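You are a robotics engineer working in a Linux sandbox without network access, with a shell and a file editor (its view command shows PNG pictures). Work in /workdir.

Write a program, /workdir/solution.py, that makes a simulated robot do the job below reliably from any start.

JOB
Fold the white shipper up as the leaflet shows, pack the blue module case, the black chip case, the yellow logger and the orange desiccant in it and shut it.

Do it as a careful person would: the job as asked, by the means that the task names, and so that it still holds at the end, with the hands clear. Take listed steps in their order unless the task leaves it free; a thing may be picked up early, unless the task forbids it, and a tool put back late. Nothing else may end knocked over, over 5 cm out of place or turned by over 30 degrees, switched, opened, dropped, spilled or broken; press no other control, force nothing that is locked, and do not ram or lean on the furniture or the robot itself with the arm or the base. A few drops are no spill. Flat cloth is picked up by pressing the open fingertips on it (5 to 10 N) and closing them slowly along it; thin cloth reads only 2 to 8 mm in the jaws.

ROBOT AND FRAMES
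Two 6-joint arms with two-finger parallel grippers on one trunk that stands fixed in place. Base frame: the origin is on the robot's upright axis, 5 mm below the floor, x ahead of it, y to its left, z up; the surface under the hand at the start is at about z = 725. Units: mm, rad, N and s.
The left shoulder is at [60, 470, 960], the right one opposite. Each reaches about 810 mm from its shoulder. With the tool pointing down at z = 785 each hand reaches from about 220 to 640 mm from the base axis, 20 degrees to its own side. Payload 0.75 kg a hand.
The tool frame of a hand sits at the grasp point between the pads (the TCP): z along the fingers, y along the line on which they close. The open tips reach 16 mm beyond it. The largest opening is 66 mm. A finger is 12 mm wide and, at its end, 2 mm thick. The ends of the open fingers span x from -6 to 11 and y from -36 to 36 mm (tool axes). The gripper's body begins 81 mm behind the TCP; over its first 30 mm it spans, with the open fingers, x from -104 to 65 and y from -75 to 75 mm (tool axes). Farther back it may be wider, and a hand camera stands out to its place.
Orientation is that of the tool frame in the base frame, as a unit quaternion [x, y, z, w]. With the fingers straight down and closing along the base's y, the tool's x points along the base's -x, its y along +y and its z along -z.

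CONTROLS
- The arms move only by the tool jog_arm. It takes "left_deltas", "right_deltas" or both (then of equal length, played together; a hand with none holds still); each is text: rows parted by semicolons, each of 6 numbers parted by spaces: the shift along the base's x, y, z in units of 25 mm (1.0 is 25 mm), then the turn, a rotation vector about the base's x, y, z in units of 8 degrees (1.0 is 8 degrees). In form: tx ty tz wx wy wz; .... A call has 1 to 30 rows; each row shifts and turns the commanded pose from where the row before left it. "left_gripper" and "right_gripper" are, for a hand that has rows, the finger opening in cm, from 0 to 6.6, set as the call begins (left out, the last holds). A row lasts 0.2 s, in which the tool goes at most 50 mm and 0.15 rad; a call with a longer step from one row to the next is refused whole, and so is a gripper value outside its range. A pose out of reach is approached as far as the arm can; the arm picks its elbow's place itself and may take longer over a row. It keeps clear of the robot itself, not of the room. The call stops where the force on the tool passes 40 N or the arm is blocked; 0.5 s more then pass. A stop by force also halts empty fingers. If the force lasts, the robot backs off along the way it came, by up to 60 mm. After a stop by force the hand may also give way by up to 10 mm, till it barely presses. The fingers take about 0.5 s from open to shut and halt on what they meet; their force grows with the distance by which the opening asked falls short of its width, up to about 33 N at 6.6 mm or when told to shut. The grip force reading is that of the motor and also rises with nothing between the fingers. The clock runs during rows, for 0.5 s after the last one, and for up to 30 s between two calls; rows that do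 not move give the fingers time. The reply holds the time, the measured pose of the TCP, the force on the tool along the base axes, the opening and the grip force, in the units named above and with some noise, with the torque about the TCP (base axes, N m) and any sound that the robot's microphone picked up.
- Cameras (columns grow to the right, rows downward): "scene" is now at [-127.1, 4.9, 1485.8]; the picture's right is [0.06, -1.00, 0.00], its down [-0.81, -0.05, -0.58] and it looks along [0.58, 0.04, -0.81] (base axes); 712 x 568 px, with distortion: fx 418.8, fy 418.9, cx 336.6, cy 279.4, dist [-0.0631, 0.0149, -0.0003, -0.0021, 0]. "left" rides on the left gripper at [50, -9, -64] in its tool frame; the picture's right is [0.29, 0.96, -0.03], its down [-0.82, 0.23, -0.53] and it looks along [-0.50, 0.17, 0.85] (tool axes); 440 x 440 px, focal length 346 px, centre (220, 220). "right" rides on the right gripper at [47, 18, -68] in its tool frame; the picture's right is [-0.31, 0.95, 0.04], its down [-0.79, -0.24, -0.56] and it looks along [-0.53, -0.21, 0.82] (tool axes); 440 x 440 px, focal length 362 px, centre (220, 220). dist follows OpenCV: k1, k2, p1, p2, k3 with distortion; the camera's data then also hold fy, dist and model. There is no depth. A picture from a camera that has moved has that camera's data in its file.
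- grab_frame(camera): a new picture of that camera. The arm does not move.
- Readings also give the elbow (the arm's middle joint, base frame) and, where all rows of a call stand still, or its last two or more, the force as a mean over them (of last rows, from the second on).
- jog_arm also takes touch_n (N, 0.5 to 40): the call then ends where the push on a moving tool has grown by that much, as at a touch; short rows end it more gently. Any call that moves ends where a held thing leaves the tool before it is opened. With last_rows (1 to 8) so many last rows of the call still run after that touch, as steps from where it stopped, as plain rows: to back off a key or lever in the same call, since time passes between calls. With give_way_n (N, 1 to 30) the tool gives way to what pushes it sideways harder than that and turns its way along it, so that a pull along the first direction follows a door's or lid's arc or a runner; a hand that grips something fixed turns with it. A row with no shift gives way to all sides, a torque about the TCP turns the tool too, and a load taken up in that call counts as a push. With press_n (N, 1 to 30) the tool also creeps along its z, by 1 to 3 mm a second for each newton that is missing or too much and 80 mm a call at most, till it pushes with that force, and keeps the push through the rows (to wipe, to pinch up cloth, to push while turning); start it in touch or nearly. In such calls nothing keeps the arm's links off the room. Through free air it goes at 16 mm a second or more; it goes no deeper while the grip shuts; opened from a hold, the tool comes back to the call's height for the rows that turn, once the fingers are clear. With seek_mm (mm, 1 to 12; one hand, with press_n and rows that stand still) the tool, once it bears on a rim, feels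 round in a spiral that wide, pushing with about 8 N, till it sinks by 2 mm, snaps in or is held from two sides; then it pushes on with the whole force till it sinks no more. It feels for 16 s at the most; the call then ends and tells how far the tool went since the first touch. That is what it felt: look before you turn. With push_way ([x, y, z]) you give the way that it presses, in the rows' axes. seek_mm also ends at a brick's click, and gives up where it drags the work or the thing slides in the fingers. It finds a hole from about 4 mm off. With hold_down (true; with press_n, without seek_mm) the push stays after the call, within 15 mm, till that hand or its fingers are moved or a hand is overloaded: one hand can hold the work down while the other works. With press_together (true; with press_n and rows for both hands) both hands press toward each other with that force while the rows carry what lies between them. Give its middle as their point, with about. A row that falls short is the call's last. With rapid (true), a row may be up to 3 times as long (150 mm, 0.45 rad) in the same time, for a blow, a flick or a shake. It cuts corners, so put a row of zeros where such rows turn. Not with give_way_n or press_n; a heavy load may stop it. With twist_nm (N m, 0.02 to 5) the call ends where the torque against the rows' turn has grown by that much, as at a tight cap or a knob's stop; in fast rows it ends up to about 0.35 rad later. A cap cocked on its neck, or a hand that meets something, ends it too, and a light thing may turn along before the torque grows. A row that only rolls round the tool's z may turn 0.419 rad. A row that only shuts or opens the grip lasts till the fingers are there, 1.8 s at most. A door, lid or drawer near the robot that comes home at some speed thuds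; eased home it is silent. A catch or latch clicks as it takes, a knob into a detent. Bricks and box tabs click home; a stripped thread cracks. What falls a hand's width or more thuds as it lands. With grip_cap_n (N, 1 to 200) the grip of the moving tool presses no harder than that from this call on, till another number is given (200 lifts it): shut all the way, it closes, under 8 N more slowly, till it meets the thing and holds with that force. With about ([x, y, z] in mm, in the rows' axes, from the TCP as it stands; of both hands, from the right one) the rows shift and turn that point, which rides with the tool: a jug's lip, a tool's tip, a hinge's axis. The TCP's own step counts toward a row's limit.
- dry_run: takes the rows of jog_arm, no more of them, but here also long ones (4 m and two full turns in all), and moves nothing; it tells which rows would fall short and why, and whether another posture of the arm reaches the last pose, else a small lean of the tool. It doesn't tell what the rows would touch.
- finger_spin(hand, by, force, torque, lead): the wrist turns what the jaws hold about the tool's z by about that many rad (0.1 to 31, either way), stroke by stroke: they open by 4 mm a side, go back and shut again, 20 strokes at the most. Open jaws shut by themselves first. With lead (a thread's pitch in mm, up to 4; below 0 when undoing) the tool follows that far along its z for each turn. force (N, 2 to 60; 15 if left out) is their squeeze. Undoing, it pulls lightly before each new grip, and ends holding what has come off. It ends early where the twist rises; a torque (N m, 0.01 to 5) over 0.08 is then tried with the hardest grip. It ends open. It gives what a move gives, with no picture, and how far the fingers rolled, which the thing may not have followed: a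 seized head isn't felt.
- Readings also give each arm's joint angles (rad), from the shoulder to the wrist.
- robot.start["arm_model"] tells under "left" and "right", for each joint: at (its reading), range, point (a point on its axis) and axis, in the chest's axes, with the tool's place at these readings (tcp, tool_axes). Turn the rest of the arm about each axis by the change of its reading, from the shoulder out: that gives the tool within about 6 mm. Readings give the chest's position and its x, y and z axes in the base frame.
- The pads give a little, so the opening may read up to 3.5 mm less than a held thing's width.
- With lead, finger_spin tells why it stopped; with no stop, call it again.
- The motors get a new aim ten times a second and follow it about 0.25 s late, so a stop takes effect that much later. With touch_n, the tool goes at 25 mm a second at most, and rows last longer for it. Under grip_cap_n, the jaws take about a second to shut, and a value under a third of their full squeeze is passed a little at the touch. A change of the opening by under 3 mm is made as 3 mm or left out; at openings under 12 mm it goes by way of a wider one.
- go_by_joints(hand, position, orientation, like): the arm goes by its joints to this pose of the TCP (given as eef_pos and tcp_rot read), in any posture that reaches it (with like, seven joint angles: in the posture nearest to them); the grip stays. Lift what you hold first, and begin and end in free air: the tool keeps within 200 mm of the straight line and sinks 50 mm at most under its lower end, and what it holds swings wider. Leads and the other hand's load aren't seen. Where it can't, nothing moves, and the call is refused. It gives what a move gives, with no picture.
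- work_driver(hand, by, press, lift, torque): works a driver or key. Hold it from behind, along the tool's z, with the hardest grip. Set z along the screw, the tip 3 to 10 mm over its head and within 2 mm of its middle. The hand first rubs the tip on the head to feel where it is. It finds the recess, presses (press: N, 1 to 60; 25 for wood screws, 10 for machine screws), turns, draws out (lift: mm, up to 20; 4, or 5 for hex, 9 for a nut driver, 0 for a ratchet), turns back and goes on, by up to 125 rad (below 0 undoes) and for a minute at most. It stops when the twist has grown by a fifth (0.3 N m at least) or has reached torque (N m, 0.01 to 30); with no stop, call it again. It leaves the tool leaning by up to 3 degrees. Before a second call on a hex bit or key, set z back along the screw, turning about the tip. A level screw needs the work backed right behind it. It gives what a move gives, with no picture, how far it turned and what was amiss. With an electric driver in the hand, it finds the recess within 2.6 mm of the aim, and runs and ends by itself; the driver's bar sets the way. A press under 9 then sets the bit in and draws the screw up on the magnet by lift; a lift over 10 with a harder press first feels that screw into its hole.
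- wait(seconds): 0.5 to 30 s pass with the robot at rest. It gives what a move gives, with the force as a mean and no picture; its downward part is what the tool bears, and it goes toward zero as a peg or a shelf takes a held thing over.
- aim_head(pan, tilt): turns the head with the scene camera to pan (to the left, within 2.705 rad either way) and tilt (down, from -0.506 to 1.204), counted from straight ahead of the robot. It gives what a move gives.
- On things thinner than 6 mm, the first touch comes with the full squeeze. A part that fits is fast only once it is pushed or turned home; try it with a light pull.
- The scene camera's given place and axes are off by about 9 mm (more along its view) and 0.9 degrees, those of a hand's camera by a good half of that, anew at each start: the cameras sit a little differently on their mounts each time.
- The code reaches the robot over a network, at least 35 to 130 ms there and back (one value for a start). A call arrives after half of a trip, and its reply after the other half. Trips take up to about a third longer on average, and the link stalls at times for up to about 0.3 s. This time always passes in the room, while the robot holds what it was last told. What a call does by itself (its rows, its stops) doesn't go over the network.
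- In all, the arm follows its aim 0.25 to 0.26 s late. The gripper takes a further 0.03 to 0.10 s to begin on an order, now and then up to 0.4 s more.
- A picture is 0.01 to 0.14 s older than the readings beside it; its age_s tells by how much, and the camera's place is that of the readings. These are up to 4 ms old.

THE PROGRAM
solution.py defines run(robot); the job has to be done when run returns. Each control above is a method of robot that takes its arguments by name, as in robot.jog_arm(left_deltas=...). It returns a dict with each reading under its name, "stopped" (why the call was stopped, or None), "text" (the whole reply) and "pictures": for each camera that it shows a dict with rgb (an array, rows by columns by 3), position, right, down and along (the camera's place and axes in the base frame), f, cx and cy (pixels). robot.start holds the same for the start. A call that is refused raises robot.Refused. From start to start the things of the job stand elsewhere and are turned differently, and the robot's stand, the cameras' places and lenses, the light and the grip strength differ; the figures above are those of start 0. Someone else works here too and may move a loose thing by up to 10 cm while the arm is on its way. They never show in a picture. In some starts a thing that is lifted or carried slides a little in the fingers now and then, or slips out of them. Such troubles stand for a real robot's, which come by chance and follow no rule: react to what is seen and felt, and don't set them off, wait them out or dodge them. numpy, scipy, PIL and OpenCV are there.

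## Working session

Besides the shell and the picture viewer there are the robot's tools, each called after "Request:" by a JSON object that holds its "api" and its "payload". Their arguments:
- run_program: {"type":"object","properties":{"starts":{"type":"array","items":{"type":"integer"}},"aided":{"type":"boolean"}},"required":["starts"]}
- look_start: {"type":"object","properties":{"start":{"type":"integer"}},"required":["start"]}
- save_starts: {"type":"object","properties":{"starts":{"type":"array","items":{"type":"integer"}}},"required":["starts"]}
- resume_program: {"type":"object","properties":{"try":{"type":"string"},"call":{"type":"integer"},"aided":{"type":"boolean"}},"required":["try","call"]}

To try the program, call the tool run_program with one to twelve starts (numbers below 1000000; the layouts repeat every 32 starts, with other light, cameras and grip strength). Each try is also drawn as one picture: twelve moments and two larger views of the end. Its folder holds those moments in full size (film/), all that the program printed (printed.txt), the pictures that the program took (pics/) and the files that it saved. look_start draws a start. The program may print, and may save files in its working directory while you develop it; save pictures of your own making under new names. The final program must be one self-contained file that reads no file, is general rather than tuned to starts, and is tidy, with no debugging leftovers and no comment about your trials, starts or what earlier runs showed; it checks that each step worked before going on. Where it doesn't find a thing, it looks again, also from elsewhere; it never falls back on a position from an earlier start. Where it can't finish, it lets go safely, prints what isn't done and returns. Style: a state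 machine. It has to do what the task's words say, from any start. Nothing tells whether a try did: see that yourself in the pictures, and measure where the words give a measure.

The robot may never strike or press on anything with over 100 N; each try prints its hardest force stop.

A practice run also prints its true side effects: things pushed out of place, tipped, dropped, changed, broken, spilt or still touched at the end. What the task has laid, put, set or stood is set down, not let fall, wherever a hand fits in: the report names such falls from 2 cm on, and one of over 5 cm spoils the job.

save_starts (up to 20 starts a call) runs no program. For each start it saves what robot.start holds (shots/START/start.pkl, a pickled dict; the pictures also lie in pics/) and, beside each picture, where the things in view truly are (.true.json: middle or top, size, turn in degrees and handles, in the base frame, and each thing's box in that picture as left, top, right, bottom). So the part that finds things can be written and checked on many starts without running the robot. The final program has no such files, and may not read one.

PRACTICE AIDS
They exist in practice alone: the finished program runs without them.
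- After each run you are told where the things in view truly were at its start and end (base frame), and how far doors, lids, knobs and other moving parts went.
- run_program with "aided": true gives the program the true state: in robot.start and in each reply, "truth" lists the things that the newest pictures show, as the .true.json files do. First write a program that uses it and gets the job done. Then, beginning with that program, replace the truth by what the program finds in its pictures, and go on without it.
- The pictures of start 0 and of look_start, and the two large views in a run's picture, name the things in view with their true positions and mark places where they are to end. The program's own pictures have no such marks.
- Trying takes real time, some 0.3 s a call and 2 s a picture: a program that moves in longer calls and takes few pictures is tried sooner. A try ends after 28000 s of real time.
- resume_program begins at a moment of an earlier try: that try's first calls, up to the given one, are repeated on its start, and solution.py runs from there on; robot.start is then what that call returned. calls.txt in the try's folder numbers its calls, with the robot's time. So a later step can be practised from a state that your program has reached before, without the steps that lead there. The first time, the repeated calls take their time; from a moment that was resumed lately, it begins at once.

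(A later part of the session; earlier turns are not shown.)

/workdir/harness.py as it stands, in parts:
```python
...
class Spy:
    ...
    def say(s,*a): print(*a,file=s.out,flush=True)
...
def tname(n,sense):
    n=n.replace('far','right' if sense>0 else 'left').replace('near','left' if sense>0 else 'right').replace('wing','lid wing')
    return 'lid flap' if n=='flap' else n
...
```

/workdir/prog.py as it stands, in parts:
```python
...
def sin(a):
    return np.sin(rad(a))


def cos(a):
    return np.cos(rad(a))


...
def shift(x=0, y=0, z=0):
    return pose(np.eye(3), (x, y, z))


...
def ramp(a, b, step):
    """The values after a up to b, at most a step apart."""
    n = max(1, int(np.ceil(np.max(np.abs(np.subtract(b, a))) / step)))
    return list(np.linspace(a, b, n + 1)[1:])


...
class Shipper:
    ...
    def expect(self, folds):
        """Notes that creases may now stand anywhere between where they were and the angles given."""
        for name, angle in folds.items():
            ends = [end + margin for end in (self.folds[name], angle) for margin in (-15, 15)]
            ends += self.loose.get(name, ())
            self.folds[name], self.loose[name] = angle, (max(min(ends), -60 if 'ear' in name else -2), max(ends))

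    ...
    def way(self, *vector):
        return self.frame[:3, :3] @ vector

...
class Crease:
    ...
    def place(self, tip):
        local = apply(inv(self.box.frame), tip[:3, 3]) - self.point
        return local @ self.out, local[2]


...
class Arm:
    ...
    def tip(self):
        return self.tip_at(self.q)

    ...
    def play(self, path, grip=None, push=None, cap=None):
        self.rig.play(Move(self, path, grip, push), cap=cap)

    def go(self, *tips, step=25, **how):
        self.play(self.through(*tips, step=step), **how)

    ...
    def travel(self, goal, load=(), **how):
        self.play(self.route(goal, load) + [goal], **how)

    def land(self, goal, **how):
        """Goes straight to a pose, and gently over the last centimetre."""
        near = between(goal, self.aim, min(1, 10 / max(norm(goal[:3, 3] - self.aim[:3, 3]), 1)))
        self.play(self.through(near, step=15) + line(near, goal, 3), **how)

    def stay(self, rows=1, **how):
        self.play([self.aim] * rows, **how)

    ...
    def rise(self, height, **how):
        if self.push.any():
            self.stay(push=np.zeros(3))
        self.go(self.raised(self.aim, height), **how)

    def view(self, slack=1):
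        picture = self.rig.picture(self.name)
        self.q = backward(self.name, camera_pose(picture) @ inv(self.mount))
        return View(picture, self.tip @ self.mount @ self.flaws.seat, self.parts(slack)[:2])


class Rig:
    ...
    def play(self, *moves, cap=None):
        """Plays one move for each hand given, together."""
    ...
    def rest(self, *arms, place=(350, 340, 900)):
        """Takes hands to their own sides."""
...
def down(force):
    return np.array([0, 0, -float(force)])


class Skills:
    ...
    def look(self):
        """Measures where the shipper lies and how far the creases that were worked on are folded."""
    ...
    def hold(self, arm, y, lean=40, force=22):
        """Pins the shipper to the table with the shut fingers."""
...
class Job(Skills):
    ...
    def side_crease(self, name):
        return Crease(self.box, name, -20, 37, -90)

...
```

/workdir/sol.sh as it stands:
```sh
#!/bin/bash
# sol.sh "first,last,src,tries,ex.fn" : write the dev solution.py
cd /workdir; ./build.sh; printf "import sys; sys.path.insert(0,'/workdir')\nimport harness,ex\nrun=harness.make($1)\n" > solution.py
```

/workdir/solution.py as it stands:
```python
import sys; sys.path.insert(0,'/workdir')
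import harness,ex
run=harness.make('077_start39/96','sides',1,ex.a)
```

```bash
cd /workdir && cat src/6_skills.py
```

```text
# ---------------------------------------------------------------- skills

ENDS = {'far': 1, 'near': -1}
DWELL = 10


def down(force):
    return np.array([0, 0, -float(force)])


class Skills:
    """What the hands can do with the shipper and the items. `front` and `back` are the hands at its two ends."""

    def __init__(self, robot):
        self.rig = Rig(robot)
        self.box = self.front = self.back = None
        self.items = {}

    def azimuth(self, arm):
        return 90 if arm is self.back else -90

    def look(self):
        """Measures where the shipper lies and how far the creases that were worked on are folded."""
        box, view, results = self.box, self.rig.scene(), []
        raised = {name: (angle - 14, angle + 15) for name, angle in box.folds.items() if angle} | box.loose
        steady = [name for name in NAMES if name not in hanging_on(box.loose)]
        for span, only, loose in ((None, steady, box.loose), (None, NAMES, box.loose), ((140, 140), NAMES, box.loose),
                                  ((28, 28), steady, raised)):
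            frame = search_shipper(view, box.frame, box.folds, span, only=only)
            results.append(measure_shipper(view, frame, box.folds, loose))
            if results[-1][0] > 0.8:
                break
        share, frame, folds = max(results, key=lambda result: result[0])
        if share < 0.6:
            raise Setback('the shipper does not look as it should')
        moved = norm(frame[:3, 3] - box.frame[:3, 3])
        box.frame, box.folds, box.loose = frame, folds, {}
        self.rig.obstacles = box.cloud()
        return moved

    def hover(self, arm, where, grip):
        """Goes to a pose over the shipper, and makes sure that this still lies there."""
        arm.travel(where(), grip=grip, cap=FULL_GRIP)
        if self.look() > 20:
            raise Setback('the shipper has moved')

    def hold(self, arm, y, lean=40, force=22):
        """Pins the shipper to the table with the shut fingers."""
        def at(z):
            return self.box.at([0, y, CARD + 9 * sin(lean) + z], lean, self.azimuth(arm), self.azimuth(arm))

        self.hover(arm, lambda: at(85), 0)
        arm.land(at(0))
        arm.press(down(force))
        self.look()

    def hold_ridge(self):
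        """Presses the top of the front wall down from outside, which also pins the shipper."""
        self.hover(self.front, lambda: self.box.at([0, -72, 95], 64, -90, 180), 0)
        self.front.land(self.box.at([0, -72, 53], 64, -90, 180))
        self.front.press(down(22))

    def pinch(self, arm, crease, inset, tilt):
        """Raises a panel: one fingertip presses inside the crease, the other squeezes the edge and rolls it up."""
        start, inward = self.box.folds[crease.name], -self.box.way(*crease.out)
        reach, height = crease.length * cos(start), crease.length * sin(start)
        self.hover(arm, lambda: crease.at(-inset, 75, tilt, OPEN / 2), OPEN)
        arm.land(crease.at(-inset, CARD, tilt, OPEN / 2))
        press = down(18 + 5 * inward @ unit((shoulder(arm.name) - arm.aim[:3, 3]) * [1, 1, 0]))
        arm.stay(4, push=press)
        self.box.expect({crease.name: start + 17})
        for _ in range(3):
            u = crease.place(arm.tip)[0] - arm.width / 2
            arm.play([crease.at(u, CARD, tilt, width / 2) for width in np.linspace(arm.width - 2, reach - u, 3)],
                     grip=reach - u - 3, cap=24, push=press + 2 * inward)
            u = crease.place(arm.tip)[0] - arm.width / 2
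            if u + arm.width < reach + 2:
                break
            tilt += 0.7
            arm.play([crease.at(u, CARD, tilt, arm.width / 2)])
        inset, rolls = arm.width - reach, np.array(ramp(tilt, 0, 0.6) + ramp(0, 35, 2.5))
        widths = inset * cos(rolls) + np.sqrt(crease.length ** 2 - (height + inset * sin(rolls)) ** 2)
        arm.play([crease.at(u, CARD, roll, width / 2) for roll, width in zip(rolls, widths)],
                 grip=widths[-1] - 4, cap=7)
        arm.stay(push=down(6))
        arm.play([shift(z=2) @ arm.aim], push=down(0), grip=arm.width + 5, cap=12)
        arm.go(crease.at(u, 30, 20, OPEN / 2), grip=OPEN if start > 8 else None)
        arm.go(crease.at(u, 80, 0, OPEN / 2), grip=OPEN, cap=FULL_GRIP)

    def start_fold(self, arm, crease, least=12):
        """Pinches a panel until it stands at an angle."""
        inset = min(16, OPEN - crease.length - 5.5)
        for more, tilt in ((0, -2.2), (0, -1.7), (2, -2.8), (2, -1.3), (0, -3.3)):
            if self.box.folds[crease.name] < least:
                self.pinch(arm, crease, inset + more, tilt)
                self.rig.rest(arm)
                self.look()
        if self.box.folds[crease.name] < least:
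            raise Setback(f'the {crease.name} does not come up')

    def bend(self, arm, crease, most, dwell=DWELL):
        """Pushes a panel over to an angle with the outer fingertip, and lets the crease take a set."""
        radius, start = 0.78 * crease.length, self.box.folds[crease.name]

        def at(u, z):
            return crease.at(u, z + 4, 0, -26)

        def arc(angle):
            return at(radius * cos(angle) + 1.5 * sin(angle), 1.5 + radius * sin(angle) - 1.5 * cos(angle))

        u, z = crease.length * cos(start), max(7, radius * sin(start) - 6)
        arm.travel(at(u + 11, 76), grip=52)
        arm.land(at(u + 11, z))
        self.box.expect({crease.name: max(start, 0.6 * most)})
        arm.play(line(arm.aim, at(u + 3 - 6 * cos(start), z), 4) + [arc(angle) for angle in ramp(start, most, 5)])
        beyond = np.zeros(3)
        for _ in range(7):
            u, z = crease.place(arm.tip)
            if deg(np.arctan2(z - 5.5, u + 26)) > most - 4.4 or norm(beyond) > 40:
                break
            beyond += 0.9 * (arc(most) - arm.tip)[:3, 3]
            arm.go(shift(*beyond) @ arc(most), step=4)
        self.rig.wait(dwell)
        arm.play(arm.through(arc(most), step=8) + [arc(a) for a in ramp(most, self.box.folds[crease.name] - 16, 7)])
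        arm.rise(45)

    def swing_ear(self, arm, name, most, lean):
        """Pushes an ear round its upright crease, low down, with the outer fingertip."""
        signs, azimuth = [ENDS[name.split()[0]], np.sign(self.azimuth(arm)), 1], self.azimuth(arm)

        def arc(angle, gap=3):
            place = [74.5 - 42 * sin(angle) + gap * cos(angle), 83.2 + 42 * cos(angle) + (gap + 3) * sin(angle), 17]
            return self.box.at(np.multiply(place, signs), lean, azimuth, azimuth)

        side = PANELS[name].parent
        start = min(self.box.folds[name], 60)
        before = arc(start, 17 + 49 * max(0, cos(self.box.folds[side])))
        arm.travel(shift(z=62) @ before, grip=54)
        arm.land(before)
        self.box.expect({side: self.box.folds[side], name: 0.59 * most})
        arm.play(line(arm.aim, arc(start), 6) + [arc(angle) for angle in ramp(start, most, 7.5)])
        self.rig.wait(DWELL)
        arm.play([arc(angle, 6) for angle in ramp(most, 68, 12)])
        arm.rise(62)

    def drag(self, arm, crease, goal):
        """Takes a raised side by its faces and slides the shipper to a place."""
        box, length = self.box, crease.length
        start = min(box.folds[crease.name], 80)
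        reach, depth = length * cos(start), min(length * sin(start) - 3, 20)
        path = [(length * cos(a) - depth / np.tan(rad(a)) / 2, 1 + length * sin(a) - depth)
                for a in [start] + ramp(start, max(78, box.folds[crease.name]), 6)]
        first = (reach / 2, path[0][1])
        self.hover(arm, lambda: crease.at(reach / 2, 80), max(reach + 16, 34))
        arm.land(crease.at(*first))
        box.expect({crease.name: max(42, box.folds[crease.name])})
        arm.play([crease.at(*place) for place in [first] * 2 + path], grip=0, cap=25)
        held = inv(box.frame) @ arm.aim
        frames, box.frame = [box.frame] + line(box.frame, goal, 8, 0.03), goal
        slack = np.clip(turn_between(frames[0], goal)[2] * 2, -0.04, 0.04)
        path = [frame @ held for frame in frames]
        arm.play(path + [pose(rz(slack) @ path[-1][:3, :3], path[-1][:3, 3])])
        arm.stay(2, grip=OPEN)
        arm.rise(55, cap=FULL_GRIP)
        self.rig.obstacles = box.cloud()

    def find_items(self):
        """Finds the items from the head and, failing that, from the hands. Gives the head's view."""
        def search(view):
            for name in ITEMS:
                self.items[name] = self.items[name] or find_item(view, name, self.box.floor, (480, 0), (290, 700), 2)
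            return all(self.items.values())

        self.rig.park()
        self.items, scene = dict.fromkeys(ITEMS), self.rig.scene()
        lookouts = itertools.product(self.rig.arms.values(), [(360, 170), (300, 330), (470, 330), (470, 520), None])
        view = scene
        while not search(view):
            arm, place = next(lookouts, (None, None))
            if arm is None:
                raise Setback('not found: ' + ', '.join(name for name in ITEMS if not self.items[name]))
            if place:
                self.rig.rest(arm, place=(*place, 1000))
            else:
                self.rig.park(arm)
            view = arm.view()
        return scene

    def transfer(self, name, goals):
        """Looks at an item closely, takes it and sets it down at one of the goals."""
        item, arms = self.items[name], list(self.rig.arms.values())
        obstacles = np.vstack([self.box.cloud()] + [item_cloud(other) for other in self.items.values()
                                                    if other.name != name])
        self.rig.obstacles = obstacles
        arm, pick, drop = plan_transfer(arms, item, goals, obstacles)
        for _ in range(3):
            arm.travel(over(pick), grip=OPEN)
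            item = find_item(arm.view(), name, item.place[2], item.place[:2], (140, 140), 0.6)
            if item is None:
                raise Setback(f'the {name} is no longer there')
            before, (_, pick, drop) = pick, plan_transfer([arm], item, goals, obstacles)
            if norm(pick[:3, 3] - before[:3, 3]) < 14 and norm(turn_between(before, pick)) < 0.4:
                break
        length, width = item.size
        load = [corners([-length / 2, length / 2 + 7], [-width / 2, width / 2], [-14, 8])]
        arm.go(pick @ shift(z=-45), grip=width + 16)
        arm.land(pick)
        for step in (lambda: arm.stay(3, grip=0, cap=12), lambda: arm.rise(30, step=12),
                     lambda: arm.travel(arm.raised(drop, 72 if drop[2, 3] > pick[2, 3] + 1 else 30), load)):
            step()
            if abs(arm.width + 1.5 - width) > 10:
                raise Setback(f'the {name} is not in the jaws')
        arm.land(shift(z=-1) @ drop)
        arm.stay(2, grip=arm.width + 9)
        arm.go(arm.aim @ shift(z=-25), step=6)
        arm.rise(50, cap=FULL_GRIP)
```

```bash
cd /workdir && cat src/4_motion.py
```

```text
# ---------------------------------------------------------------- moving

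STIFFNESS = np.array([100, 265, 227, 30, 70, 10.4])
PLAY, PLAY_PER_LOAD = np.array([3, 2.5, 3, 3.3, 3.5, 3.4]) * 1e-3, 1.5e-3
SAG = np.array([0, 2.6, 2.4, 4, 2, 0]) * 1e-3
OPEN, FULL_GRIP = 66, 200
Move = namedtuple('Move', 'arm path grip push', defaults=(None, None))


def camera_pose(picture):
    axes = Rotation.from_matrix(np.c_[picture['right'], picture['down'], picture['along']])
    return pose(axes.as_matrix(), picture['position'])


def lowest(tip):
    return apply(tip, np.vstack([corners([0, 9], [-34, 34], [0])] + HAND_PARTS))[:, 2].min()


class Arm:
    """An arm that is told true poses of its fingertips, and makes up for offsets, sag and friction."""

    def __init__(self, rig, name, reply):
        self.rig, self.name = rig, name
        self.flaws, self.drift = Flaws(), np.zeros(6)
        self.read(reply)
        self.command, self.target, self.push = self.reading, self.q, np.zeros(3)
        self.mount = inv(self.reading @ TIP) @ camera_pose(reply['pictures'][name])

    def read(self, reply):
        get = lambda key: reply[f'{self.name}_{key}']
        self.q, self.width = np.delete(get('joint angles'), 2), get('gripper_width')
        self.reading = pose(Rotation.from_quat(get('tcp_rot')).as_matrix(), get('eef_pos'))

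    def sync(self):
        """Gives the arm an absolute pose, so that the one to which the rows add up is known."""
        self.command = self.reading
        self.rig.call('go_by_joints', hand=self.name, position=self.command[:3, 3].tolist(),
                      orientation=Rotation.from_matrix(self.command[:3, :3]).as_quat().tolist(),
                      like=np.insert(self.q, 2, 0).tolist())

    def tip_at(self, q):
        return self.flaws.root @ forward(self.name, q + self.flaws.joints)

    @property
    def tip(self):
        return self.tip_at(self.q)

    @property
    def aim(self):
        return self.tip_at(self.target)

    def joints(self, tip, beyond=0.02):
        q = backward(self.name, inv(self.flaws.root) @ tip)
        if q is None or np.any(np.abs(q - self.flaws.joints - (LOW + HIGH) / 2) > (HIGH - LOW) / 2 + beyond):
            raise Setback(f'the {self.name} hand does not reach that far')
        return q - self.flaws.joints

    def ease(self, *tips):
        """How well the arm takes these poses: 1 with room to spare, below 0 not at all."""
        margins = [1]
        for tip in tips:
            try:
                q = self.joints(tip, np.inf)
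            except Setback:
                return -9
            hand = np.vstack([apply(t, np.vstack(HAND_PARTS)) for t in (tip, forward(self.name, q))])
            margins += [(q[2] - 0.45) / 0.35, (q[4] - 0.18) / 0.25, *(HIGH - q) / 0.12, *(q - LOW) / 0.12,
                        np.maximum(hand[:, 0] - 197, hand[:, 2] - 870).min() / 10]
        return min(margins)

    def parts(self, slack):
        """The corners of convex pieces that enclose the arm, the fingers first."""
        joints = apply(self.flaws.root, chain(self.name, self.q + self.flaws.joints)[0])
        return ([padded(apply(self.tip, part), slack) for part in hand_parts(self.width)]
                + [padded(joints[k:k + 2], 35 + slack) for k in (1, 2)])

    def commands(self, path, push):
        """The poses to ask for on a path along which the push grows or fades to the one given."""
        joints = np.array([self.target] + [self.joints(tip) for tip in path])
        pushes = np.linspace(self.push, self.push if push is None else push, len(joints))
        commands = []
        for k, (q, force) in enumerate(zip(joints, pushes)):
            before = max(k - 1, 0)
            for change in (joints[before + 1:before + 4] - joints[before])[::-1]:
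                self.drift = np.where(np.abs(change) > 0.002, np.sign(change), self.drift)
            points, axes, tip = chain(self.name, q)
            load = weight_torques(points, axes, tip)
            lead = ((PLAY + PLAY_PER_LOAD * np.abs(load)) * self.drift - SAG * load
                    + np.cross(axes, tip[:3, 3] - points) @ force / 1000 / STIFFNESS)
            asked = (q + lead).clip(LOW + 0.004, HIGH - 0.004)
            commands.append(forward(self.name, np.maximum(asked, [-9, -9, 0.35, -9, 0.05, -9])) @ inv(TIP))
        self.target, self.push = joints[-1], pushes[-1]
        return commands

    def rows(self, commands):
        steps = [np.r_[(b - a)[:3, 3] / 25, deg(turn_between(a, b)) / 8]
                 for a, b in zip([self.command] + commands, commands)]
        self.command = commands[-1]
        return '; '.join(' '.join(f'{value:.5f}' for value in step) for step in steps)

    def raised(self, tip, height):
        """A pose higher up, and nearer to the shoulder where the arm would have to stretch for it."""
        wrist = apply(inv(self.flaws.root) @ tip, [0, 0, -HAND]) - shoulder(self.name)
        excess = norm(wrist + [0, 0, max(height, 0)]) - max(norm(wrist), 590)
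        return shift(*-1.1 * max(excess, 0) * unit(wrist[:2]), max(height, 0)) @ tip

    def through(self, *tips, step=25):
        return sum((line(a, b, step) for a, b in zip((self.aim,) + tips, tips)), [])

    def swing(self, origin, goal):
        """A path by the joints, raised where it would sink below the line between its ends."""
        start, end = self.joints(origin), self.joints(goal)
        floors = lowest(origin), lowest(goal)

        def at(t):
            tip = self.tip_at(start + t * (end - start))
            return self.raised(tip, np.interp(t, (0, 1), floors) - lowest(tip))

        times = np.linspace(0, 1, 31)
        tips = [at(t) for t in times]
        rows = np.cumsum([0] + [max(norm(b[:3, 3] - a[:3, 3]) / 36, norm(turn_between(a, b)) / 0.115, 0.01)
                                for a, b in zip(tips, tips[1:])])
        return [at(t) for t in np.interp(ramp(0, max(rows[-1] - 0.4, 0), 1), rows, times)] + [goal]

    def play(self, path, grip=None, push=None, cap=None):
        self.rig.play(Move(self, path, grip, push), cap=cap)

    def go(self, *tips, step=25, **how):
        self.play(self.through(*tips, step=step), **how)

    def route(self, goal, load=()):
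        """A path that rises, swings over and sinks, high enough to clear what stands on the table."""
        for height in range(0, 260, 20):
            ends = [self.raised(tip, TABLE + height - lowest(tip)) for tip in (self.aim, goal)]
            path = self.swing(*ends)
            gaps = [hand_gap(tip, self.width, self.rig.obstacles, load) for tip in [self.aim, goal] + path]
            if min(gaps[2:]) >= min(20, *gaps[:2]) - 1:
                break
        return line(self.aim, ends[0], 25) + path + line(ends[1], goal, 25)

    def travel(self, goal, load=(), **how):
        self.play(self.route(goal, load) + [goal], **how)

    def land(self, goal, **how):
        """Goes straight to a pose, and gently over the last centimetre."""
        near = between(goal, self.aim, min(1, 10 / max(norm(goal[:3, 3] - self.aim[:3, 3]), 1)))
        self.play(self.through(near, step=15) + line(near, goal, 3), **how)

    def stay(self, rows=1, **how):
        self.play([self.aim] * rows, **how)

    def press(self, force):
        """Bears on what the hand is about to touch, with a force that counts from where that stops it."""
        self.stay(3, push=0.6 * force)
        self.play([shift(z=(self.tip - self.aim)[2, 3]) @ self.aim] * 2, push=force)

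    def rise(self, height, **how):
        if self.push.any():
            self.stay(push=np.zeros(3))
        self.go(self.raised(self.aim, height), **how)

    def view(self, slack=1):
        picture = self.rig.picture(self.name)
        self.q = backward(self.name, camera_pose(picture) @ inv(self.mount))
        return View(picture, self.tip @ self.mount @ self.flaws.seat, self.parts(slack)[:2])


class Rig:
    """Both arms and the scene camera."""

    def __init__(self, robot):
        self.robot, self.head, self.clicks, self.obstacles = robot, np.eye(4), 0, np.zeros((1, 3))
        self.arms = {name: Arm(self, name, robot.start) for name in SIDE}

    def call(self, control, **arguments):
        """Uses a control. Gives the row in which something slid off the fingers, if that ended the call."""
        try:
            reply = getattr(self.robot, control)(**arguments)
        except self.robot.Refused as refusal:
            raise Setback(str(refusal)) from refusal
        for arm in self.arms.values():
            arm.read(reply)
        lines = reply['text'].splitlines()
        self.clicks += sum(text.count('click') for text in lines if text.startswith('heard'))
        trouble = reply['stopped'] or next((text for text in lines if 'out of reach' in text), '')
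        slid = re.search(r'row (\d+).*left the tool', trouble)
        if trouble and not slid:
            raise Setback(trouble)
        return slid and int(slid[1])

    def play(self, *moves, cap=None):
        """Plays one move for each hand given, together."""
        changes = [norm(move.push - move.arm.push) for move in moves if move.push is not None]
        count = max([len(move.path) for move in moves] + [int(change / 6) + 1 for change in changes])
        plans = {move.arm: move.arm.commands(move.path + move.path[-1:] * (count - len(move.path)), move.push)
                 for move in moves}
        settings = {f'{move.arm.name}_gripper': float(np.clip(move.grip, 0, OPEN)) / 10
                    for move in moves if move.grip is not None}
        if cap:
            settings['grip_cap_n'] = cap
        for _ in range(20):
            row = self.call('jog_arm', **settings,
                            **{f'{arm.name}_deltas': arm.rows(plan[:30]) for arm, plan in plans.items()})
            plans = self.resumed(plans, row) if row else {arm: plan[30:] for arm, plan in plans.items()}
            if not any(plans.values()):
                return
        raise Setback('the move keeps being stopped')

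    def resumed(self, plans, row):
        """A stop slackens both arms. Gives the plans that take them back and go on from that row."""
        count = max(map(len, plans.values()))
        plans = {arm: plans.get(arm, [arm.command] * count)[row - 1:] for arm in self.arms.values()}
        for arm in plans:
            arm.sync()
        return {arm: [between(arm.command, plan[0], t) for t in (0.2, 0.4, 0.6, 0.8)] + plan
                for arm, plan in plans.items()}

    def wait(self, seconds):
        self.call('wait', seconds=seconds)

    def picture(self, camera):
        return self.robot.grab_frame(camera=camera)['pictures'][camera]

    def scene(self):
        picture = self.picture('scene')
        parts = [part for arm in self.arms.values() for part in arm.parts(5)]
        return View(picture, camera_pose(picture) @ self.head, parts + PLATFORM)

    def rest(self, *arms, place=(350, 340, 900)):
        """Takes hands to their own sides."""
        moves = []
        for arm in arms or self.arms.values():
            goal = tool(np.multiply(place, [1, SIDE[arm.name], 1]), 0, 0, 150 * SIDE[arm.name])
            if arm.push.any():
                arm.rise(80)
            if not np.allclose(arm.aim, goal, atol=0.1):
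                moves.append(Move(arm, arm.route(goal), OPEN))
        if moves:
            self.play(*moves, cap=FULL_GRIP)

    def park(self, *arms):
        self.rest(*arms, place=(330, 520, 990))

    def let_go(self):
        """After a setback: loosens the grips, lifts the hands clear and parks them."""
        for arm in sorted(self.arms.values(), key=lambda arm: -lowest(arm.tip)):
            for step in (lambda: arm.stay(grip=arm.width + 14 * (arm.width > 1)),
                         lambda: arm.rise(TABLE + 130 - lowest(arm.tip), step=12), arm.stay):
                with suppress(Setback):
                    arm.target, arm.push = arm.q, np.zeros(3)
                    arm.sync()
                    step()
        self.park()
```

```bash
cd /workdir && cat src/7_job.py
```

```text
# ---------------------------------------------------------------- the job

SIDES = [end + ' side' for end in ENDS]
LOCKED = {'front wall': 90, 'wall top': 90, 'inner wall': 90, 'far front ear': 90, 'near front ear': 90,
          'far side': 90, 'near side': 90}


STEPS = {'sides': 'the sides are not folded up', 'ears': 'the ears are not folded in',
         'front_wall': 'the front wall is not raised', 'lock': 'the front wall is not locked',
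         'wings': 'the wings and the flap are not folded', 'back_wall': 'the back wall is not raised',
         'pack': 'not all four items are packed', 'shut': 'the shipper is not shut'}
MOST_SETBACKS = 5


class Job(Skills):
    """The state machine. Each state does what is still missing of its step and names the next state."""

    def __init__(self, robot):
        super().__init__(robot)
        self.state, self.undone, self.setbacks = 'survey', list(STEPS), 0
        self.place = self.slots = None

    def advance(self):
        try:
            self.state = getattr(self, self.state)()
        except Setback as setback:
            print(f'{self.state}: {setback}')
            self.setbacks += 1
            self.state = 'recover' if self.setbacks <= MOST_SETBACKS else 'give_up'

    def step_done(self):
        self.undone, self.setbacks = self.undone[1:], 0
        if self.undone:
            return 'clear' if self.misplacement() > 2.2 else self.undone[0]

    def recover(self):
        self.rig.let_go()
        if self.box is None:
            return 'survey'
        self.look()
        return 'clear'

    def give_up(self):
        with suppress(Setback):
            self.rig.let_go()
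        print('Not done: ' + '; '.join(STEPS[step] for step in self.undone) + '.')

    def misplacement(self):
        frame = self.box.frame
        return max(norm((frame - self.place)[:3, 3]) / 7, norm(turn_between(frame, self.place)) / 0.04)

    def is_packed(self, item):
        return np.all(np.abs(apply(inv(self.box.frame), item.place)[:2]) < (82, 64))

    def survey(self):
        """Finds the blank, and learns from its outline where the hands and the cameras truly are."""
        rig, sights, fingers = self.rig, [], {}
        rig.call('aim_head', pan=0, tilt=0.93)
        for arm in rig.arms.values():
            arm.sync()
        rig.park()
        scene = rig.scene()
        frame = find_blank(scene)
        if frame is None:
            raise Setback('the blank is not in view')
        for name, arm in rig.arms.items():
            for tip in viewpoints(arm, frame, 12):
                arm.travel(tip)
                view = arm.view(slack=5)
                sights.append(Sight(name, arm.q, view, find_camera(view, frame)))
            rig.park(arm)
            fingers[name] = find_fingers([sight.view for sight in sights if sight.name == name], arm.mount)
        mounts = {name: arm.mount for name, arm in rig.arms.items()}
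        sights = [sight for sight in sights if sight.camera is not None]
        flaws, head, frame, agreeing = calibrate(scene, sights, mounts, fingers, frame)
        if agreeing < 17:
            raise Setback('the pictures of the blank do not agree')
        for name, arm in rig.arms.items():
            arm.flaws = flaws[name]
        rig.head, self.box = head, Shipper(frame)
        self.back, self.front = list(rig.arms.values())[::int(self.box.sense)]
        self.place = easiest((self.ease_at(place), place) for place in
                             (self.box.square_at(x, y) for x in range(408, 441, 4) for y in (-57, -47, -67)))
        return 'clear'

    def ease_at(self, place):
        """How well the hands take the tightest poses of the folding with the shipper at a place."""
        box = Shipper(place)
        return min(self.front.ease(Crease(box, 'near side', -20, 37, -90).at(57, 11, 0, -26),
                                   Crease(box, 'far side', -20, 37, -90).at(57, 11, 0, -26),
                                   box.at([0, 170, 9], 40, -90, -90)),
                   self.back.ease(Crease(box, 'near wing', 220, 30, 90).at(50, 11, 0, -26),
                                  box.at([-56, -95, 58], 60, 104, 194), box.at([0, 25, 9], 40, 90, 90)))

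    def clear(self):
        """Moves the items out of the way of the shipper and the hands."""
        frames = [self.box.frame] + line(self.box.frame, self.place, 20, 0.08)
        zones = [(frame, (162, -205, 350)) for frame in frames] + [(self.place, (180, -220, 378))]

        def in_the_way(points):
            places = [(apply(inv(frame), points), limits) for frame, limits in zones]
            return any(np.any((abs(p[:, 0]) < x) & (low < p[:, 1]) & (p[:, 1] < high)) for p, (x, low, high) in places)

        if self.undone[0] in ('pack', 'shut'):
            return 'square'
        for _ in range(8):
            scene = self.find_items()
            name = next((name for name, item in self.items.items()
                         if in_the_way(item_cloud(item)) and not self.is_packed(item)), None)
            if name is None:
                return 'square'
            side = np.sign(self.items[name].place[1] - self.box.frame[1, 3])
            spots = [spot for spot in corners(range(330, 571, 30), side * np.arange(340, 551, 30), [self.box.floor])
                     if not in_the_way(spot + corners([-70, 70], [-70, 70], [0])) and is_bare(scene, spot, 62)]
            if not spots:
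                raise Setback(f'there is no room for the {name}')
            spot = min(spots, key=lambda spot: norm(spot[:2] - [420, 420 * side]))
            self.transfer(name, [item_pose(spot, yaw) for yaw in (0, -30, 30)])
        raise Setback('the items keep getting in the way')

    def side_grip(self, ends, goal):
        """The hand, and its place on one of the sides, for raising that side and taking it to a goal."""
        def options():
            for along, lean, arm, end in itertools.product((55, 30, 0, -30, -55), (10, 0, 20, -10, 30),
                                                           (self.back, self.front), ends):
                azimuth = self.azimuth(arm)
                crease = Crease(self.box, end, along * np.sign(azimuth), lean, azimuth)
                held = inv(self.box.frame) @ crease.at(8, 32)
                poses = [between(self.box.frame, goal, t) @ held for t in (0, 0.5, 1)]
                poses += pinch_poses(crease) if self.box.folds[end] < 24 else [crease.at(20, 80), crease.at(20, 5)]
                yield arm.ease(*poses), (arm, crease)
        return easiest(options())

    def square(self):
        """Slides the shipper to where both hands reach all of it."""
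        for lenience in (1, 1, 1, 1.2, 1.5, 2):
            self.rig.rest()
            self.look()
            if self.misplacement() < lenience:
                return self.undone[0]
            for share in (1, 0.5, 0.25):
                with suppress(Setback):
                    goal = between(self.box.frame, self.place, share)
                    arm, crease = self.side_grip(sorted(SIDES, key=lambda side: -self.box.folds[side]), goal)
                    break
            else:
                raise Setback('no hand reaches the shipper')
            self.start_fold(arm, crease, 24)
            self.drag(arm, crease, goal)
        raise Setback('the shipper does not come to lie square')

    def set_folds(self, arm, aims, fold):
        """Folds each crease past its aim, and farther if it springs back by too much."""
        most = {name: aim / 0.6 for name, aim in aims.items()}
        for attempt in range(4):
            short = [name for name, aim in aims.items() if self.box.folds[name] < aim - 4 - attempt]
            if not short:
                return
            for name in short * (attempt < 3):
                most[name] += min(12, (aims[name] - self.box.folds[name]) / 0.6) * (attempt > 0)
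                fold(name, most[name])
            self.rig.rest(arm)
            self.look()
        raise Setback(' and '.join(short) + ' will not stay folded')

    def side_crease(self, name):
        return Crease(self.box, name, -20, 37, -90)

    def sides(self):
        for name in SIDES:
            if self.box.folds[name] < 12:
                self.start_fold(*self.side_grip([name], self.box.frame))
        self.hold(self.back, 25)

        def fold(name, most):
            self.bend(self.front, self.side_crease(name), most)
            self.box.expect({ear: min(0, 135 - most) for ear in hanging_on([name])[1:]})
        self.set_folds(self.front, dict.fromkeys(SIDES, 90), fold)
        return self.step_done()

    def ears(self):
        if not self.back.push.any():
            self.hold(self.back, 25)
        self.set_folds(self.front, {end + ' front ear': 81 for end in ENDS},
                       lambda name, most: self.swing_ear(self.front, name, most, 33))
        self.rig.rest()
        self.hold(self.front, -25, lean=22, force=16)
        self.set_folds(self.back, {end + ' back ear': 91 for end in ENDS},
                       lambda name, most: self.swing_ear(self.back, name, most, 42))
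        self.rig.rest()
        return self.step_done()

    def front_wall(self):
        """Raises the front wall against the ears and gives its top a first roll."""
        arm, box = self.front, self.box
        crease = Crease(box, 'front wall', 0, 0, 180)

        def at(u, z):
            return crease.at(u, z, -25, -15)

        if box.folds['front wall'] < 12:
            self.start_fold(arm, Crease(box, 'wall top', 0, 0, 180), 9)
        self.hold(self.back, 35)
        u, z = on_inner_wall(box.folds['front wall'], box.folds['wall top'] + box.folds['inner wall'])
        arm.travel(at(max(u + 24, 114 - z), z + 50), grip=30)
        arm.land(at(112, 5))
        box.expect({'front wall': 52, 'wall top': 18, 'inner wall': 32})
        sweep = [(wall, 12 + wall / 4) for wall in range(0, 91, 5)] + [(90, roll) for roll in range(35, 101, 5)]
        arm.play(line(arm.aim, at(94, 5), 4) + [at(*on_inner_wall(*angles)) for angles in sweep])
        self.rig.wait(8)
        arm.play([at(*on_inner_wall(*angles)) for angles in ramp((90, 100), (45, 50), 7)])
        arm.rise(50)
        self.rig.rest(arm)
        self.look()
        if box.folds['front wall'] < 35:
            raise Setback('the front wall does not come up')
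        return self.step_done()

    def lock(self):
        """Rolls the inner wall over the ears, and squeezes and presses it until its tabs click home."""
        box, front, back = self.box, self.front, self.back
        crease = Crease(box, 'front wall', 38, -7, 180)

        def inner(width, *places):
            return [crease.at(u, z, 0, width / 2 + 1) for u, z in places]

        def ridge(y, z):
            return box.at([-56, y, z], 60, 104, 194)

        if not back.push.any():
            self.hold(back, 35)
        front.travel(*inner(56, (50, 125)), grip=56)
        box.expect(LOCKED)
        front.go(*inner(56, (50, 72)))
        front.go(*inner(56, (30, 72), (10, 80), (-12, 78), (-32, 66), (-37, 56)), step=5)
        back.rise(80)
        back.go(ridge(-10, 110), ridge(-95, 82))
        back.land(ridge(-95, 57))
        back.press(box.way(0, 7, -22))
        front.go(*inner(56, (-37, 45), (-33, 36)), step=3, push=down(5))
        for width, u, z in ((38, -28, 28), (26, -20, 22), (16, -13, 19)):
            front.go(*inner(width, (u, z)), step=6, grip=width, cap=14)
        self.rig.wait(DWELL)
        back.stay(push=down(2))
        front.go(*inner(10, (-8, 21)), grip=0, push=down(0), cap=FULL_GRIP)
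        if front.width > 11.5:
            raise Setback('the inner wall does not go down')
        back.press(box.way(0, 7, -24))
        depth = 50 - crease.place(front.tip)[1]
        for roll in (10, 0, 12, 0, 14, 0, 14):
            if self.rig.clicks < 2:
                width = (10 + depth * sin(max(0, roll - 5))) / cos(roll)
                front.go(crease.at(-8.5, 50 - (depth + 10 * sin(roll)) / cos(roll), roll, width / 2),
                         push=down(12), cap=FULL_GRIP if roll else 12)
        front.stay(push=down(0))
        front.stay(2, grip=40, cap=FULL_GRIP)
        self.rig.wait(DWELL)
        front.rise(70)
        self.rig.rest(front)
        self.rig.rest()
        if self.rig.clicks < 2:
            raise Setback('the tabs did not click home')
        box.loose = {}
        return self.step_done()

    def lid_crease(self, name):
        """Where the back hand best pinches a wing or the flap."""
        if name == 'flap':
            options = [Crease(self.box, name, along, lean, 180) for along in (0, 30, 60) for lean in (0, -10, 10)]
        else:
            options = [Crease(self.box, name, along, lean, 90) for along in (228, 205, 255) for lean in (0, -8, 8, -16)]
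        return easiest((self.back.ease(*pinch_poses(crease)), crease) for crease in options)

    def wings(self):
        aims = {'far wing': 87, 'near wing': 87, 'flap': 65}
        for name in aims:
            self.start_fold(self.back, self.lid_crease(name))
        self.hold(self.front, 170)
        creases = {name: Crease(self.box, name, *((0, 0, 180) if name == 'flap' else (220, 30, 90))) for name in aims}
        self.set_folds(self.back, aims, lambda name, most: self.bend(self.back, creases[name], most))
        self.rig.rest()
        return self.step_done()

    def fork(self, wall, lid, lean, y=278):
        """The open back hand with its lower fingertip on the outside of the lid."""
        return self.box.at(on_lid(y, wall, lid), lean, 90, 180, -OPEN / 2)

    def raise_lid(self):
        """Gets a fingertip under the lid and stands the back wall up. Gives the poses on the way."""
        wall, lid = self.box.folds['back wall'], self.box.folds['lid']
        start = (max(5, wall + 0.77 * lid - 5), 1, np.interp(wall, (5, 30), (55, 60)))
        way = [self.fork(*start, 370), self.fork(*start)]
        self.back.travel(shift(z=70) @ way[0], grip=OPEN)
        self.back.land(way[0])
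        middle = (max(40, start[0]), 10, 60)
        way = line(*way, 15) + [self.fork(*a) for a in ramp(start, middle, 3) + ramp(middle, (90, 15, 43), 2.5)]
        self.box.expect({'back wall': 35, 'lid': 2})
        self.back.play(way)
        return [self.fork(*start, 370)] + way

    def back_wall(self):
        arm, box = self.back, self.box

        def flap(angle, y=328, x=None):
            poses = panel_poses({'back wall': 0.8 * angle, 'lid': 0.2 * angle, 'flap': box.folds['flap']})
            place = [along if x is None else x, y, CARD / 2]
            return box.put(poses['flap'] @ pose([[-1, 0, 0], [0, 0, -1], [0, -1, 0]], place))

        self.hold_ridge()
        self.look()
        if box.folds['back wall'] + box.folds['lid'] < 8:
            along = easiest((arm.ease(flap(0, 390, x), flap(57, x=x), flap(30, 380, x)), x) for x in (0, -25, -50))
            arm.travel(flap(0, 390), grip=30)
            arm.land(flap(0))
            arm.stay(grip=0, cap=12)
            box.expect({'back wall': 6, 'lid': 6})
            arm.play([flap(angle) for angle in range(0, 58, 3)])
            self.rig.wait(4)
            arm.play([flap(angle) for angle in range(55, 29, -5)])
            arm.stay(grip=50)
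            arm.go(flap(30, 380), cap=FULL_GRIP)
            self.rig.park(arm)
            self.look()
        self.raise_lid()
        self.rig.wait(4)
        arm.play([self.fork(*a) for a in ramp((90, 15, 43), (40, 10, 60), 3) + ramp((40, 10, 60), (20, 1, 58), 3)])
        arm.go(self.fork(20, 1, 58, 380))
        self.rig.obstacles = box.cloud()
        self.rig.park()
        self.look()
        if box.folds['back wall'] < 18:
            raise Setback('the back wall does not come up')
        self.place = box.square_at(392, 0)
        return self.step_done()

    def plan_slots(self):
        """Two rows along the shipper, with each far place filled by the hand on its own side."""
        row = np.sign(self.items[BLUE].place[1]) * self.box.sense
        far = 1 if self.items[BLACK].place[1] * self.items[BLUE].place[1] < 0 else -1
        return {BLUE: (30, 33 * row), ORANGE: (-58, 29 * row), BLACK: (46 * far, -29 * row), YELLOW: (-38 * far, -33 * row)}

    def pack(self):
        for _ in range(7):
            self.find_items()
            self.look()
            self.slots = self.slots or self.plan_slots()
            name = next((name for name in self.slots if not self.is_packed(self.items[name])), None)
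            if name is None:
                return self.step_done()
            yaw = deg(np.arctan2(self.box.frame[1, 0], self.box.frame[0, 0]))
            self.transfer(name, [item_pose(apply(self.box.frame, [*self.slots[name], CARD]), yaw)])
        raise Setback('the items do not stay in the shipper')

    def shut(self):
        """Brings the lid down, tucks the flap in against the other hand and presses the lid home."""
        box, front, back = self.box, self.front, self.back

        def straddle(lid, y=88.5, z=None):
            behind = np.array([0, y, z or 38 - 0.6 * (lid - 64)])
            above = on_lid(brentq(lambda s: norm(on_lid(s, 90, lid) - behind) - OPEN, 140, 230), 90, lid)
            lean = deg(np.arctan2(above[2] - behind[2], behind[1] - above[1]))
            return box.at((above + behind) / 2, lean, 90, 180)

        def tuck(lid, flap):
            return box.at(on_lid(323.5, 90, lid, flap) - [0, 1, 0], 24, -90, 180, -25)

        self.hold_ridge()
        self.look()
        self.raise_lid()
        back.play([self.fork(*a) for a in ramp((90, 15, 43), (90, 50, 35), 3) + ramp((90, 50, 35), (90, 64, 35), 2)])
        back.go(self.fork(90, 64, 35, 200), self.fork(90, 64, 26, 195), straddle(64, 88, 66), straddle(64, 106, 58),
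                straddle(64, 106), straddle(64), step=6)
        front.stay(2, push=down(0))
        front.go(*[box.at([0, y, z], 64, -90, 180) for y, z in ((-74, 59), (-125, 64))])
        front.go(box.at([0, -115, 110], 24, -90, 180, -25), tuck(64, 45), grip=50)
        box.expect({'back wall': 89, 'lid': 92})
        box.folds.update({'flap': 86, 'far wing': 90, 'near wing': 90})
        self.rig.play(Move(front, [tuck(64, flap) for flap in range(50, 116, 5)], push=box.way(0, 7, -2)),
                      Move(back, [back.aim], push=box.way(0, -7, 0)))
        self.rig.play(Move(front, [tuck(lid, 180 - lid) for lid in range(65, 82, 2)]),
                      Move(back, [straddle(lid) for lid in range(65, 82, 2)]))
        self.rig.play(Move(front, [front.aim], push=down(0)),
                      Move(back, [straddle(lid) for lid in range(82, 93, 2)], push=down(8)))
        front.go(*[shift(*box.way(0, y, z)) @ front.aim for y, z in ((-20, 15), (-90, 30))])
        self.rig.wait(15)
        back.stay(4, push=down(0))
        back.go(shift(*box.way(0, 20, 60)) @ back.aim, step=4)
        self.rig.obstacles = box.cloud()
        self.rig.park()
        self.rig.wait(5)
        self.look()
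        if box.folds['back wall'] + box.folds['lid'] < 174:
            raise Setback('the lid does not stay down')
        return self.step_done()


def run(robot):
    job = Job(robot)
    while job.state:
        job.advance()
```

```bash
cd /workdir && sed -n '/^class Crease/,$p' src/2_model.py; cat harness.py
```

```text
class Crease:
    """Poses of a hand whose jaws lie across a crease on the table; u runs outward from the crease."""

    def __init__(self, box, name, along, lean, heading):
        panel = PANELS[name]
        self.box, self.name, self.out = box, name, rz(rad(panel.out))[:, 0]
        self.axis = np.cross(self.out, [0, 0, 1])
        self.point = np.r_[panel.hinge, 0] + along * np.abs(self.axis)
        self.axes = tool(0, lean, heading, heading)[:3, :3]
        last = PANELS['inner wall'] if name == 'wall top' else panel
        self.length = ((last.outline - panel.hinge) @ self.out[:2]).max()

    def at(self, u, z, roll=0, outward=0):
        rolled = turn(rad(roll) * self.axis)
        place = self.point + u * self.out + [0, 0, z] + outward * rolled @ self.out
        return self.box.put(pose(rolled @ self.axes, place))

    def place(self, tip):
        local = apply(inv(self.box.frame), tip[:3, 3]) - self.point
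        return local @ self.out, local[2]


def on_lid(y, wall, lid, flap=None):
    """A point on the middle line of the outer face of the lid or, with a third angle, of its flap."""
    poses = panel_poses({'back wall': wall, 'lid': lid, 'flap': flap})
    return apply(poses['lid' if flap is None else 'flap'], [0, y, 0])


def on_inner_wall(wall, roll):
    """The place (u, z) from the front crease of a point on the outer face of the inner wall."""
    poses = panel_poses({'front wall': wall, 'wall top': roll / 2, 'inner wall': roll / 2})
    _, y, z = apply(poses['inner wall'], [0, -178.5, 0])
    return -86.6 - y, z

"""dev harness: logs estimates against the truth, pickles the state before each step"""
import sys,prog,pickle,traceback,time,os
from prog import *
np.set_printoptions(precision=1,suppress=True,linewidth=170)
ORDER=['survey','clear','square','sides','ears','front_wall','lock','wings','back_wall','square','pack','shut']
ab=lambda n:''.join(w[0] for w in n.split())
class Spy:
    def __init__(s,robot,n):
        s.r=robot;s.start=robot.start;s.Refused=robot.Refused;s.n=n;s.tr={};s.now={};s.clock=0;s.log=[];s.job=None;s.out=open('out.txt','w');s.pics=0;s.peek=()
    def say(s,*a): print(*a,file=s.out,flush=True)
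    def __getattr__(s,k):
        def f(**kw):
            try: r=getattr(s.r,k)(**kw)
            except s.Refused as e: s.say('  REFUSED',str(e)[:150]);raise
            s.n+=1;s.clock=r.get('clock',s.clock)
            if k=='grab_frame':
                s.now={t['name'].replace('white shipper','').strip():t for t in r.get('truth') or []};s.tr.update(s.now);s.pics+=1
            else:
                x=[l for l in r['text'].split('\n') if not l.startswith(('left_','right_','chest','head','clock','stops so')) and 'joints allow' not in l]
                if x: s.say('  !!',s.n,str(x)[:170])
                for a in s.job.rig.arms.values():
                    if a.name+'_deltas' in kw: s.log.append(dict(n=s.n,h=a.name,asked=backward(a.name,a.command@TIP),target=a.target,q=np.delete(r[a.name+'_joint angles'],2),drift=a.drift,push=a.push,F=r[a.name+'_ft_force'],w=r[a.name+'_gripper_width'],rows=kw[a.name+'_deltas'].count(';')+1,flaws=a.flaws,B=s.job.box and s.job.box.frame,where=[(f.name,f.lineno) for f in traceback.extract_stack() if f.filename.endswith('prog.py')]))
            if k=='jog_arm' and s.peek and any(f.name in s.peek for f in traceback.extract_stack()[-6:]):
                h=s.peek[0];h={'F':s.job.front.name,'K':s.job.back.name}.get(h,h);g=s.grab_frame(camera=h);a=g['pictures'][h]['rgb']
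                cv2.imwrite(f'p{s.n:03d}k.png',a[::-1,::-1,::-1] if h!='scene' else a[130:430,200:500,::-1]);s.say('  pk',s.n,*['%.0f'%s.now[tname(n,s.job.box.sense)]['now'] if tname(n,s.job.box.sense) in s.now else '-' for n in s.peek if n in NAMES])
            return r
        return f
def tname(n,sense):
    n=n.replace('far','right' if sense>0 else 'left').replace('near','left' if sense>0 else 'right').replace('wing','lid wing')
    return 'lid flap' if n=='flap' else n
def watch(spy):
    look,fi=Skills.look,prog.find_item
    def look2(j):
        loose=[n for n in NAMES if n in j.box.loose];before=pickle.loads(pickle.dumps(j.box));sc=j.rig.scene;V=[];j.rig.scene=lambda:V.append(sc()) or V[-1];share=0
        try: return look(j)
        finally:
            del j.rig.scene;b=j.box;v=V[-1];share=np.divide(*v.support(inv(v.camera)@b.frame,b.folds));t=spy.now.get('');T={n:spy.now[tname(n,b.sense)]['now'] for n in NAMES if tname(n,b.sense) in spy.now}
            if t and not hasattr(j,'bias'): j.bias=b.frame[:2,3]-t['centre'][:2]
            u=v.pixels(apply(inv(v.camera)@b.frame,[0,50,30])).astype(int);cv2.imwrite(f'p{spy.n:03d}.png',v.rgb[max(0,u[1]-110):u[1]+100,max(0,u[0]-150):u[0]+150,::-1])
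            pickle.dump((v,before,T,t,getattr(j,'bias',0)),open(f'look{spy.n:03d}.pkl','wb'))
            e=b.frame[:2,3]-t['centre'][:2]-j.bias if t else np.zeros(2);show=[n for n in NAMES if n in loose or abs(T.get(n,b.folds[n])-b.folds[n])>8]
            if loose or norm(e)>2.5 or share<.85: spy.say('  look',spy.n,'%.2f'%share,*([e] if norm(e)>2 else []),*[f"{ab(n)}={b.folds[n]:.0f}"+(f"/{T[n]:.0f}" if n in T else '') for n in show])
    def fi2(v,name,floor,mid,span,scale):
        it=fi(v,name,floor,mid,span,scale);t=spy.now.get(name)
        if scale<1:
            cv2.imwrite(f'p{spy.n:03d}h.png',v.rgb[::-1,::-1,::-1]);pickle.dump((v,name,floor,mid,span,scale,t),open(f'item{spy.n:03d}.pkl','wb'))
        if it is None or scale<1: spy.say('  item',spy.n,name[:5],*([None] if it is None else [it.place[:2].round()]+(['err',it.place[:2]-t['centre'][:2],round((it.yaw-t['yaw']+90)%180-90),it.size-t['size'][:2]] if t else [it.size])))
        return it
    Skills.look,prog.find_item=look2,fi2
def make(src=None,last=None,tries=1,then=None,peek=()):
    """src='run/state' to resume; last=state before which to stop"""
    def run(robot):
        j,n=pickle.load(open(f'/workdir/runs/{src}.pkl','rb')) if src else (None,0)
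        spy=Spy(robot,n);watch(spy);spy.peek=peek
        if j is None: j=Job(spy)
        spy.job=j;j.rig.robot=spy;left=[tries]
        for a in j.rig.arms.values():
            q=a.q
            if a.name+'_joint angles' in robot.start: a.read(robot.start)
            if np.abs(q-a.q).max()>.02: spy.say('resync',a.name);a.target=a.q;a.sync()
        def told(text):
            tb=sys.exc_info()[2];left[0]-=1
            spy.say('  SETBACK',spy.n,text.partition(': ')[2][:100],[(f.name,f.lineno) for f in traceback.extract_tb(tb)][1:4])
            for c in ('scene','left','right'): cv2.imwrite(f'p{spy.n:03d}x{c[0]}.png',j.rig.picture(c)['rgb'][...,::-1])
        prog.print=told
        try:
            while left[0]>0:
                j.rig.robot=None;pickle.dump((j,spy.n),open(f'{spy.n}.pkl','wb'));j.rig.robot=spy;spy.say(spy.n,j.state)
                if j.state in (None,last): then and then(j,spy);break
                j.advance()
        except Exception: spy.say(traceback.format_exc()[-500:])
        pickle.dump(spy.log,open('log.pkl','wb'))
    return run
```

```bash
cd /workdir && cat > ex.py <<'EOF'
from harness import *
def a(j,spy):
  box=j.box;rig=j.rig;arm=j.front
  j.hold(j.back,25)
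  for name,N in (('far side',8),('near side',8),('far side',12),('near side',12)):
    if box.folds[name]>8: continue
    crease=j.side_crease(name);L=crease.length;inward=-box.way(*crease.out)
    at=lambda u,z: crease.at(u,z+9*sin(37),-7,-26)
    def S():
        v=arm.view();cv2.imwrite(f'p{spy.n:03d}h.png',v.rgb[::-1,::-1,::-1]);t=spy.now.get(tname(name,box.sense),{})
        P=[crease.place(arm.tip@shift(9,s*arm.width/2,0)) for s in(1,-1)];a,b=sorted(P)
        spy.say('  ',spy.n,'u%.1f z%.1f zi%.1f w%.1f'%(b[0],b[1],a[1],arm.width),t.get('now'),t.get('centre',[0])[:2])
    arm.travel(at(L+4,76),grip=52);arm.land(at(L+4,0));arm.stay(3,push=down(8));S()
    arm.go(at(L,0),step=1,push=down(3)+N*inward);S()
    for A in (ramp(0,9,3),ramp(9,21,3),ramp(21,45,3)): arm.play([at(L*cos(a),L*sin(a)) for a in A],push=N*inward-down(2));S()
    arm.rise(60);rig.rest(arm);box.expect({name:12});j.look()
EOF
./sol.sh "'077_start39/96','sides',1,ex.a"; cat o.sh; cat src/5_plan.py | head -40
```

```text
#!/bin/bash
# o.sh [pattern] : out.txt of the newest run(s), compacted
cd /workdir/runs; p=${1:-$(ls | tail -1 | cut -c1-3)}
for d in $p*; do echo; echo -n "== $d"; sed -e 's/ (the readings are.*//' -e 's/^  look / L/' -e 's/ 1\.00//' -e 's/ call / /' -e "s/[()']//g" $d/out.txt | cut -c1-190 | awk '/^[0-9]/{printf "\n%s:",$0;next}{printf " |%s",$0}'; done; echo

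# ---------------------------------------------------------------- planning

def viewpoints(arm, frame, count):
    """Poses from which a hand's camera sees the blank, with the wrist set as variously as may be."""
    chance, options = np.random.default_rng(0), []
    for _ in range(1500):
        target = apply(frame, chance.uniform([-60, -100, 0], [60, 220, 0]))
        way = target - shoulder(arm.name)
        swing, lean, roll, distance = chance.uniform([-0.9, -0.3, -2.0, 230], [0.9, 0.8, 2.0, 360])
        axes = rz(np.arctan2(way[1], way[0]) + swing) @ ry(np.pi - lean) @ rz(roll)
        sight = axes @ arm.mount[:3, :3] @ unit(np.array([0, -0.2, 1]))
        tip = pose(axes, target - distance * sight - axes @ arm.mount[:3, 3])
        hand = apply(tip, np.vstack(HAND_PARTS))
        if (sight[2] < -0.6 and lowest(tip) > TABLE + 80 and 200 < hand[:, 0].min() and hand[:, 0].max() < 620
                and arm.ease(tip) == 1):
            options.append(arm.joints(tip))
    if len(options) < count:
        raise Setback('the hands cannot look at the blank')
    chosen = options[:1]
    while len(chosen) < count:
        chosen.append(max(options, key=lambda q: norm(np.array(chosen) - q, axis=1).min()))
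    return [forward(arm.name, q) for q in sorted(chosen, key=lambda q: q[3] + q[5])]


def easiest(options):
    """Of (ease, choice) pairs in order of preference, the first choice that is about as easy as any."""
    options = list(options)
    most = max(ease for ease, _ in options)
    if most < -0.3:
        raise Setback('no hand reaches it')
    return next(choice for ease, choice in options if ease >= min(most - 0.05, 0.6))


def pinch_poses(crease):
    return [crease.at(-12, z, roll, 30) for z, roll in ((75, 0), (3.5, -2), (3.5, 18), (3.5, 35))]


def item_pose(place, yaw):
    return pose(rz(rad(yaw)), place)
```

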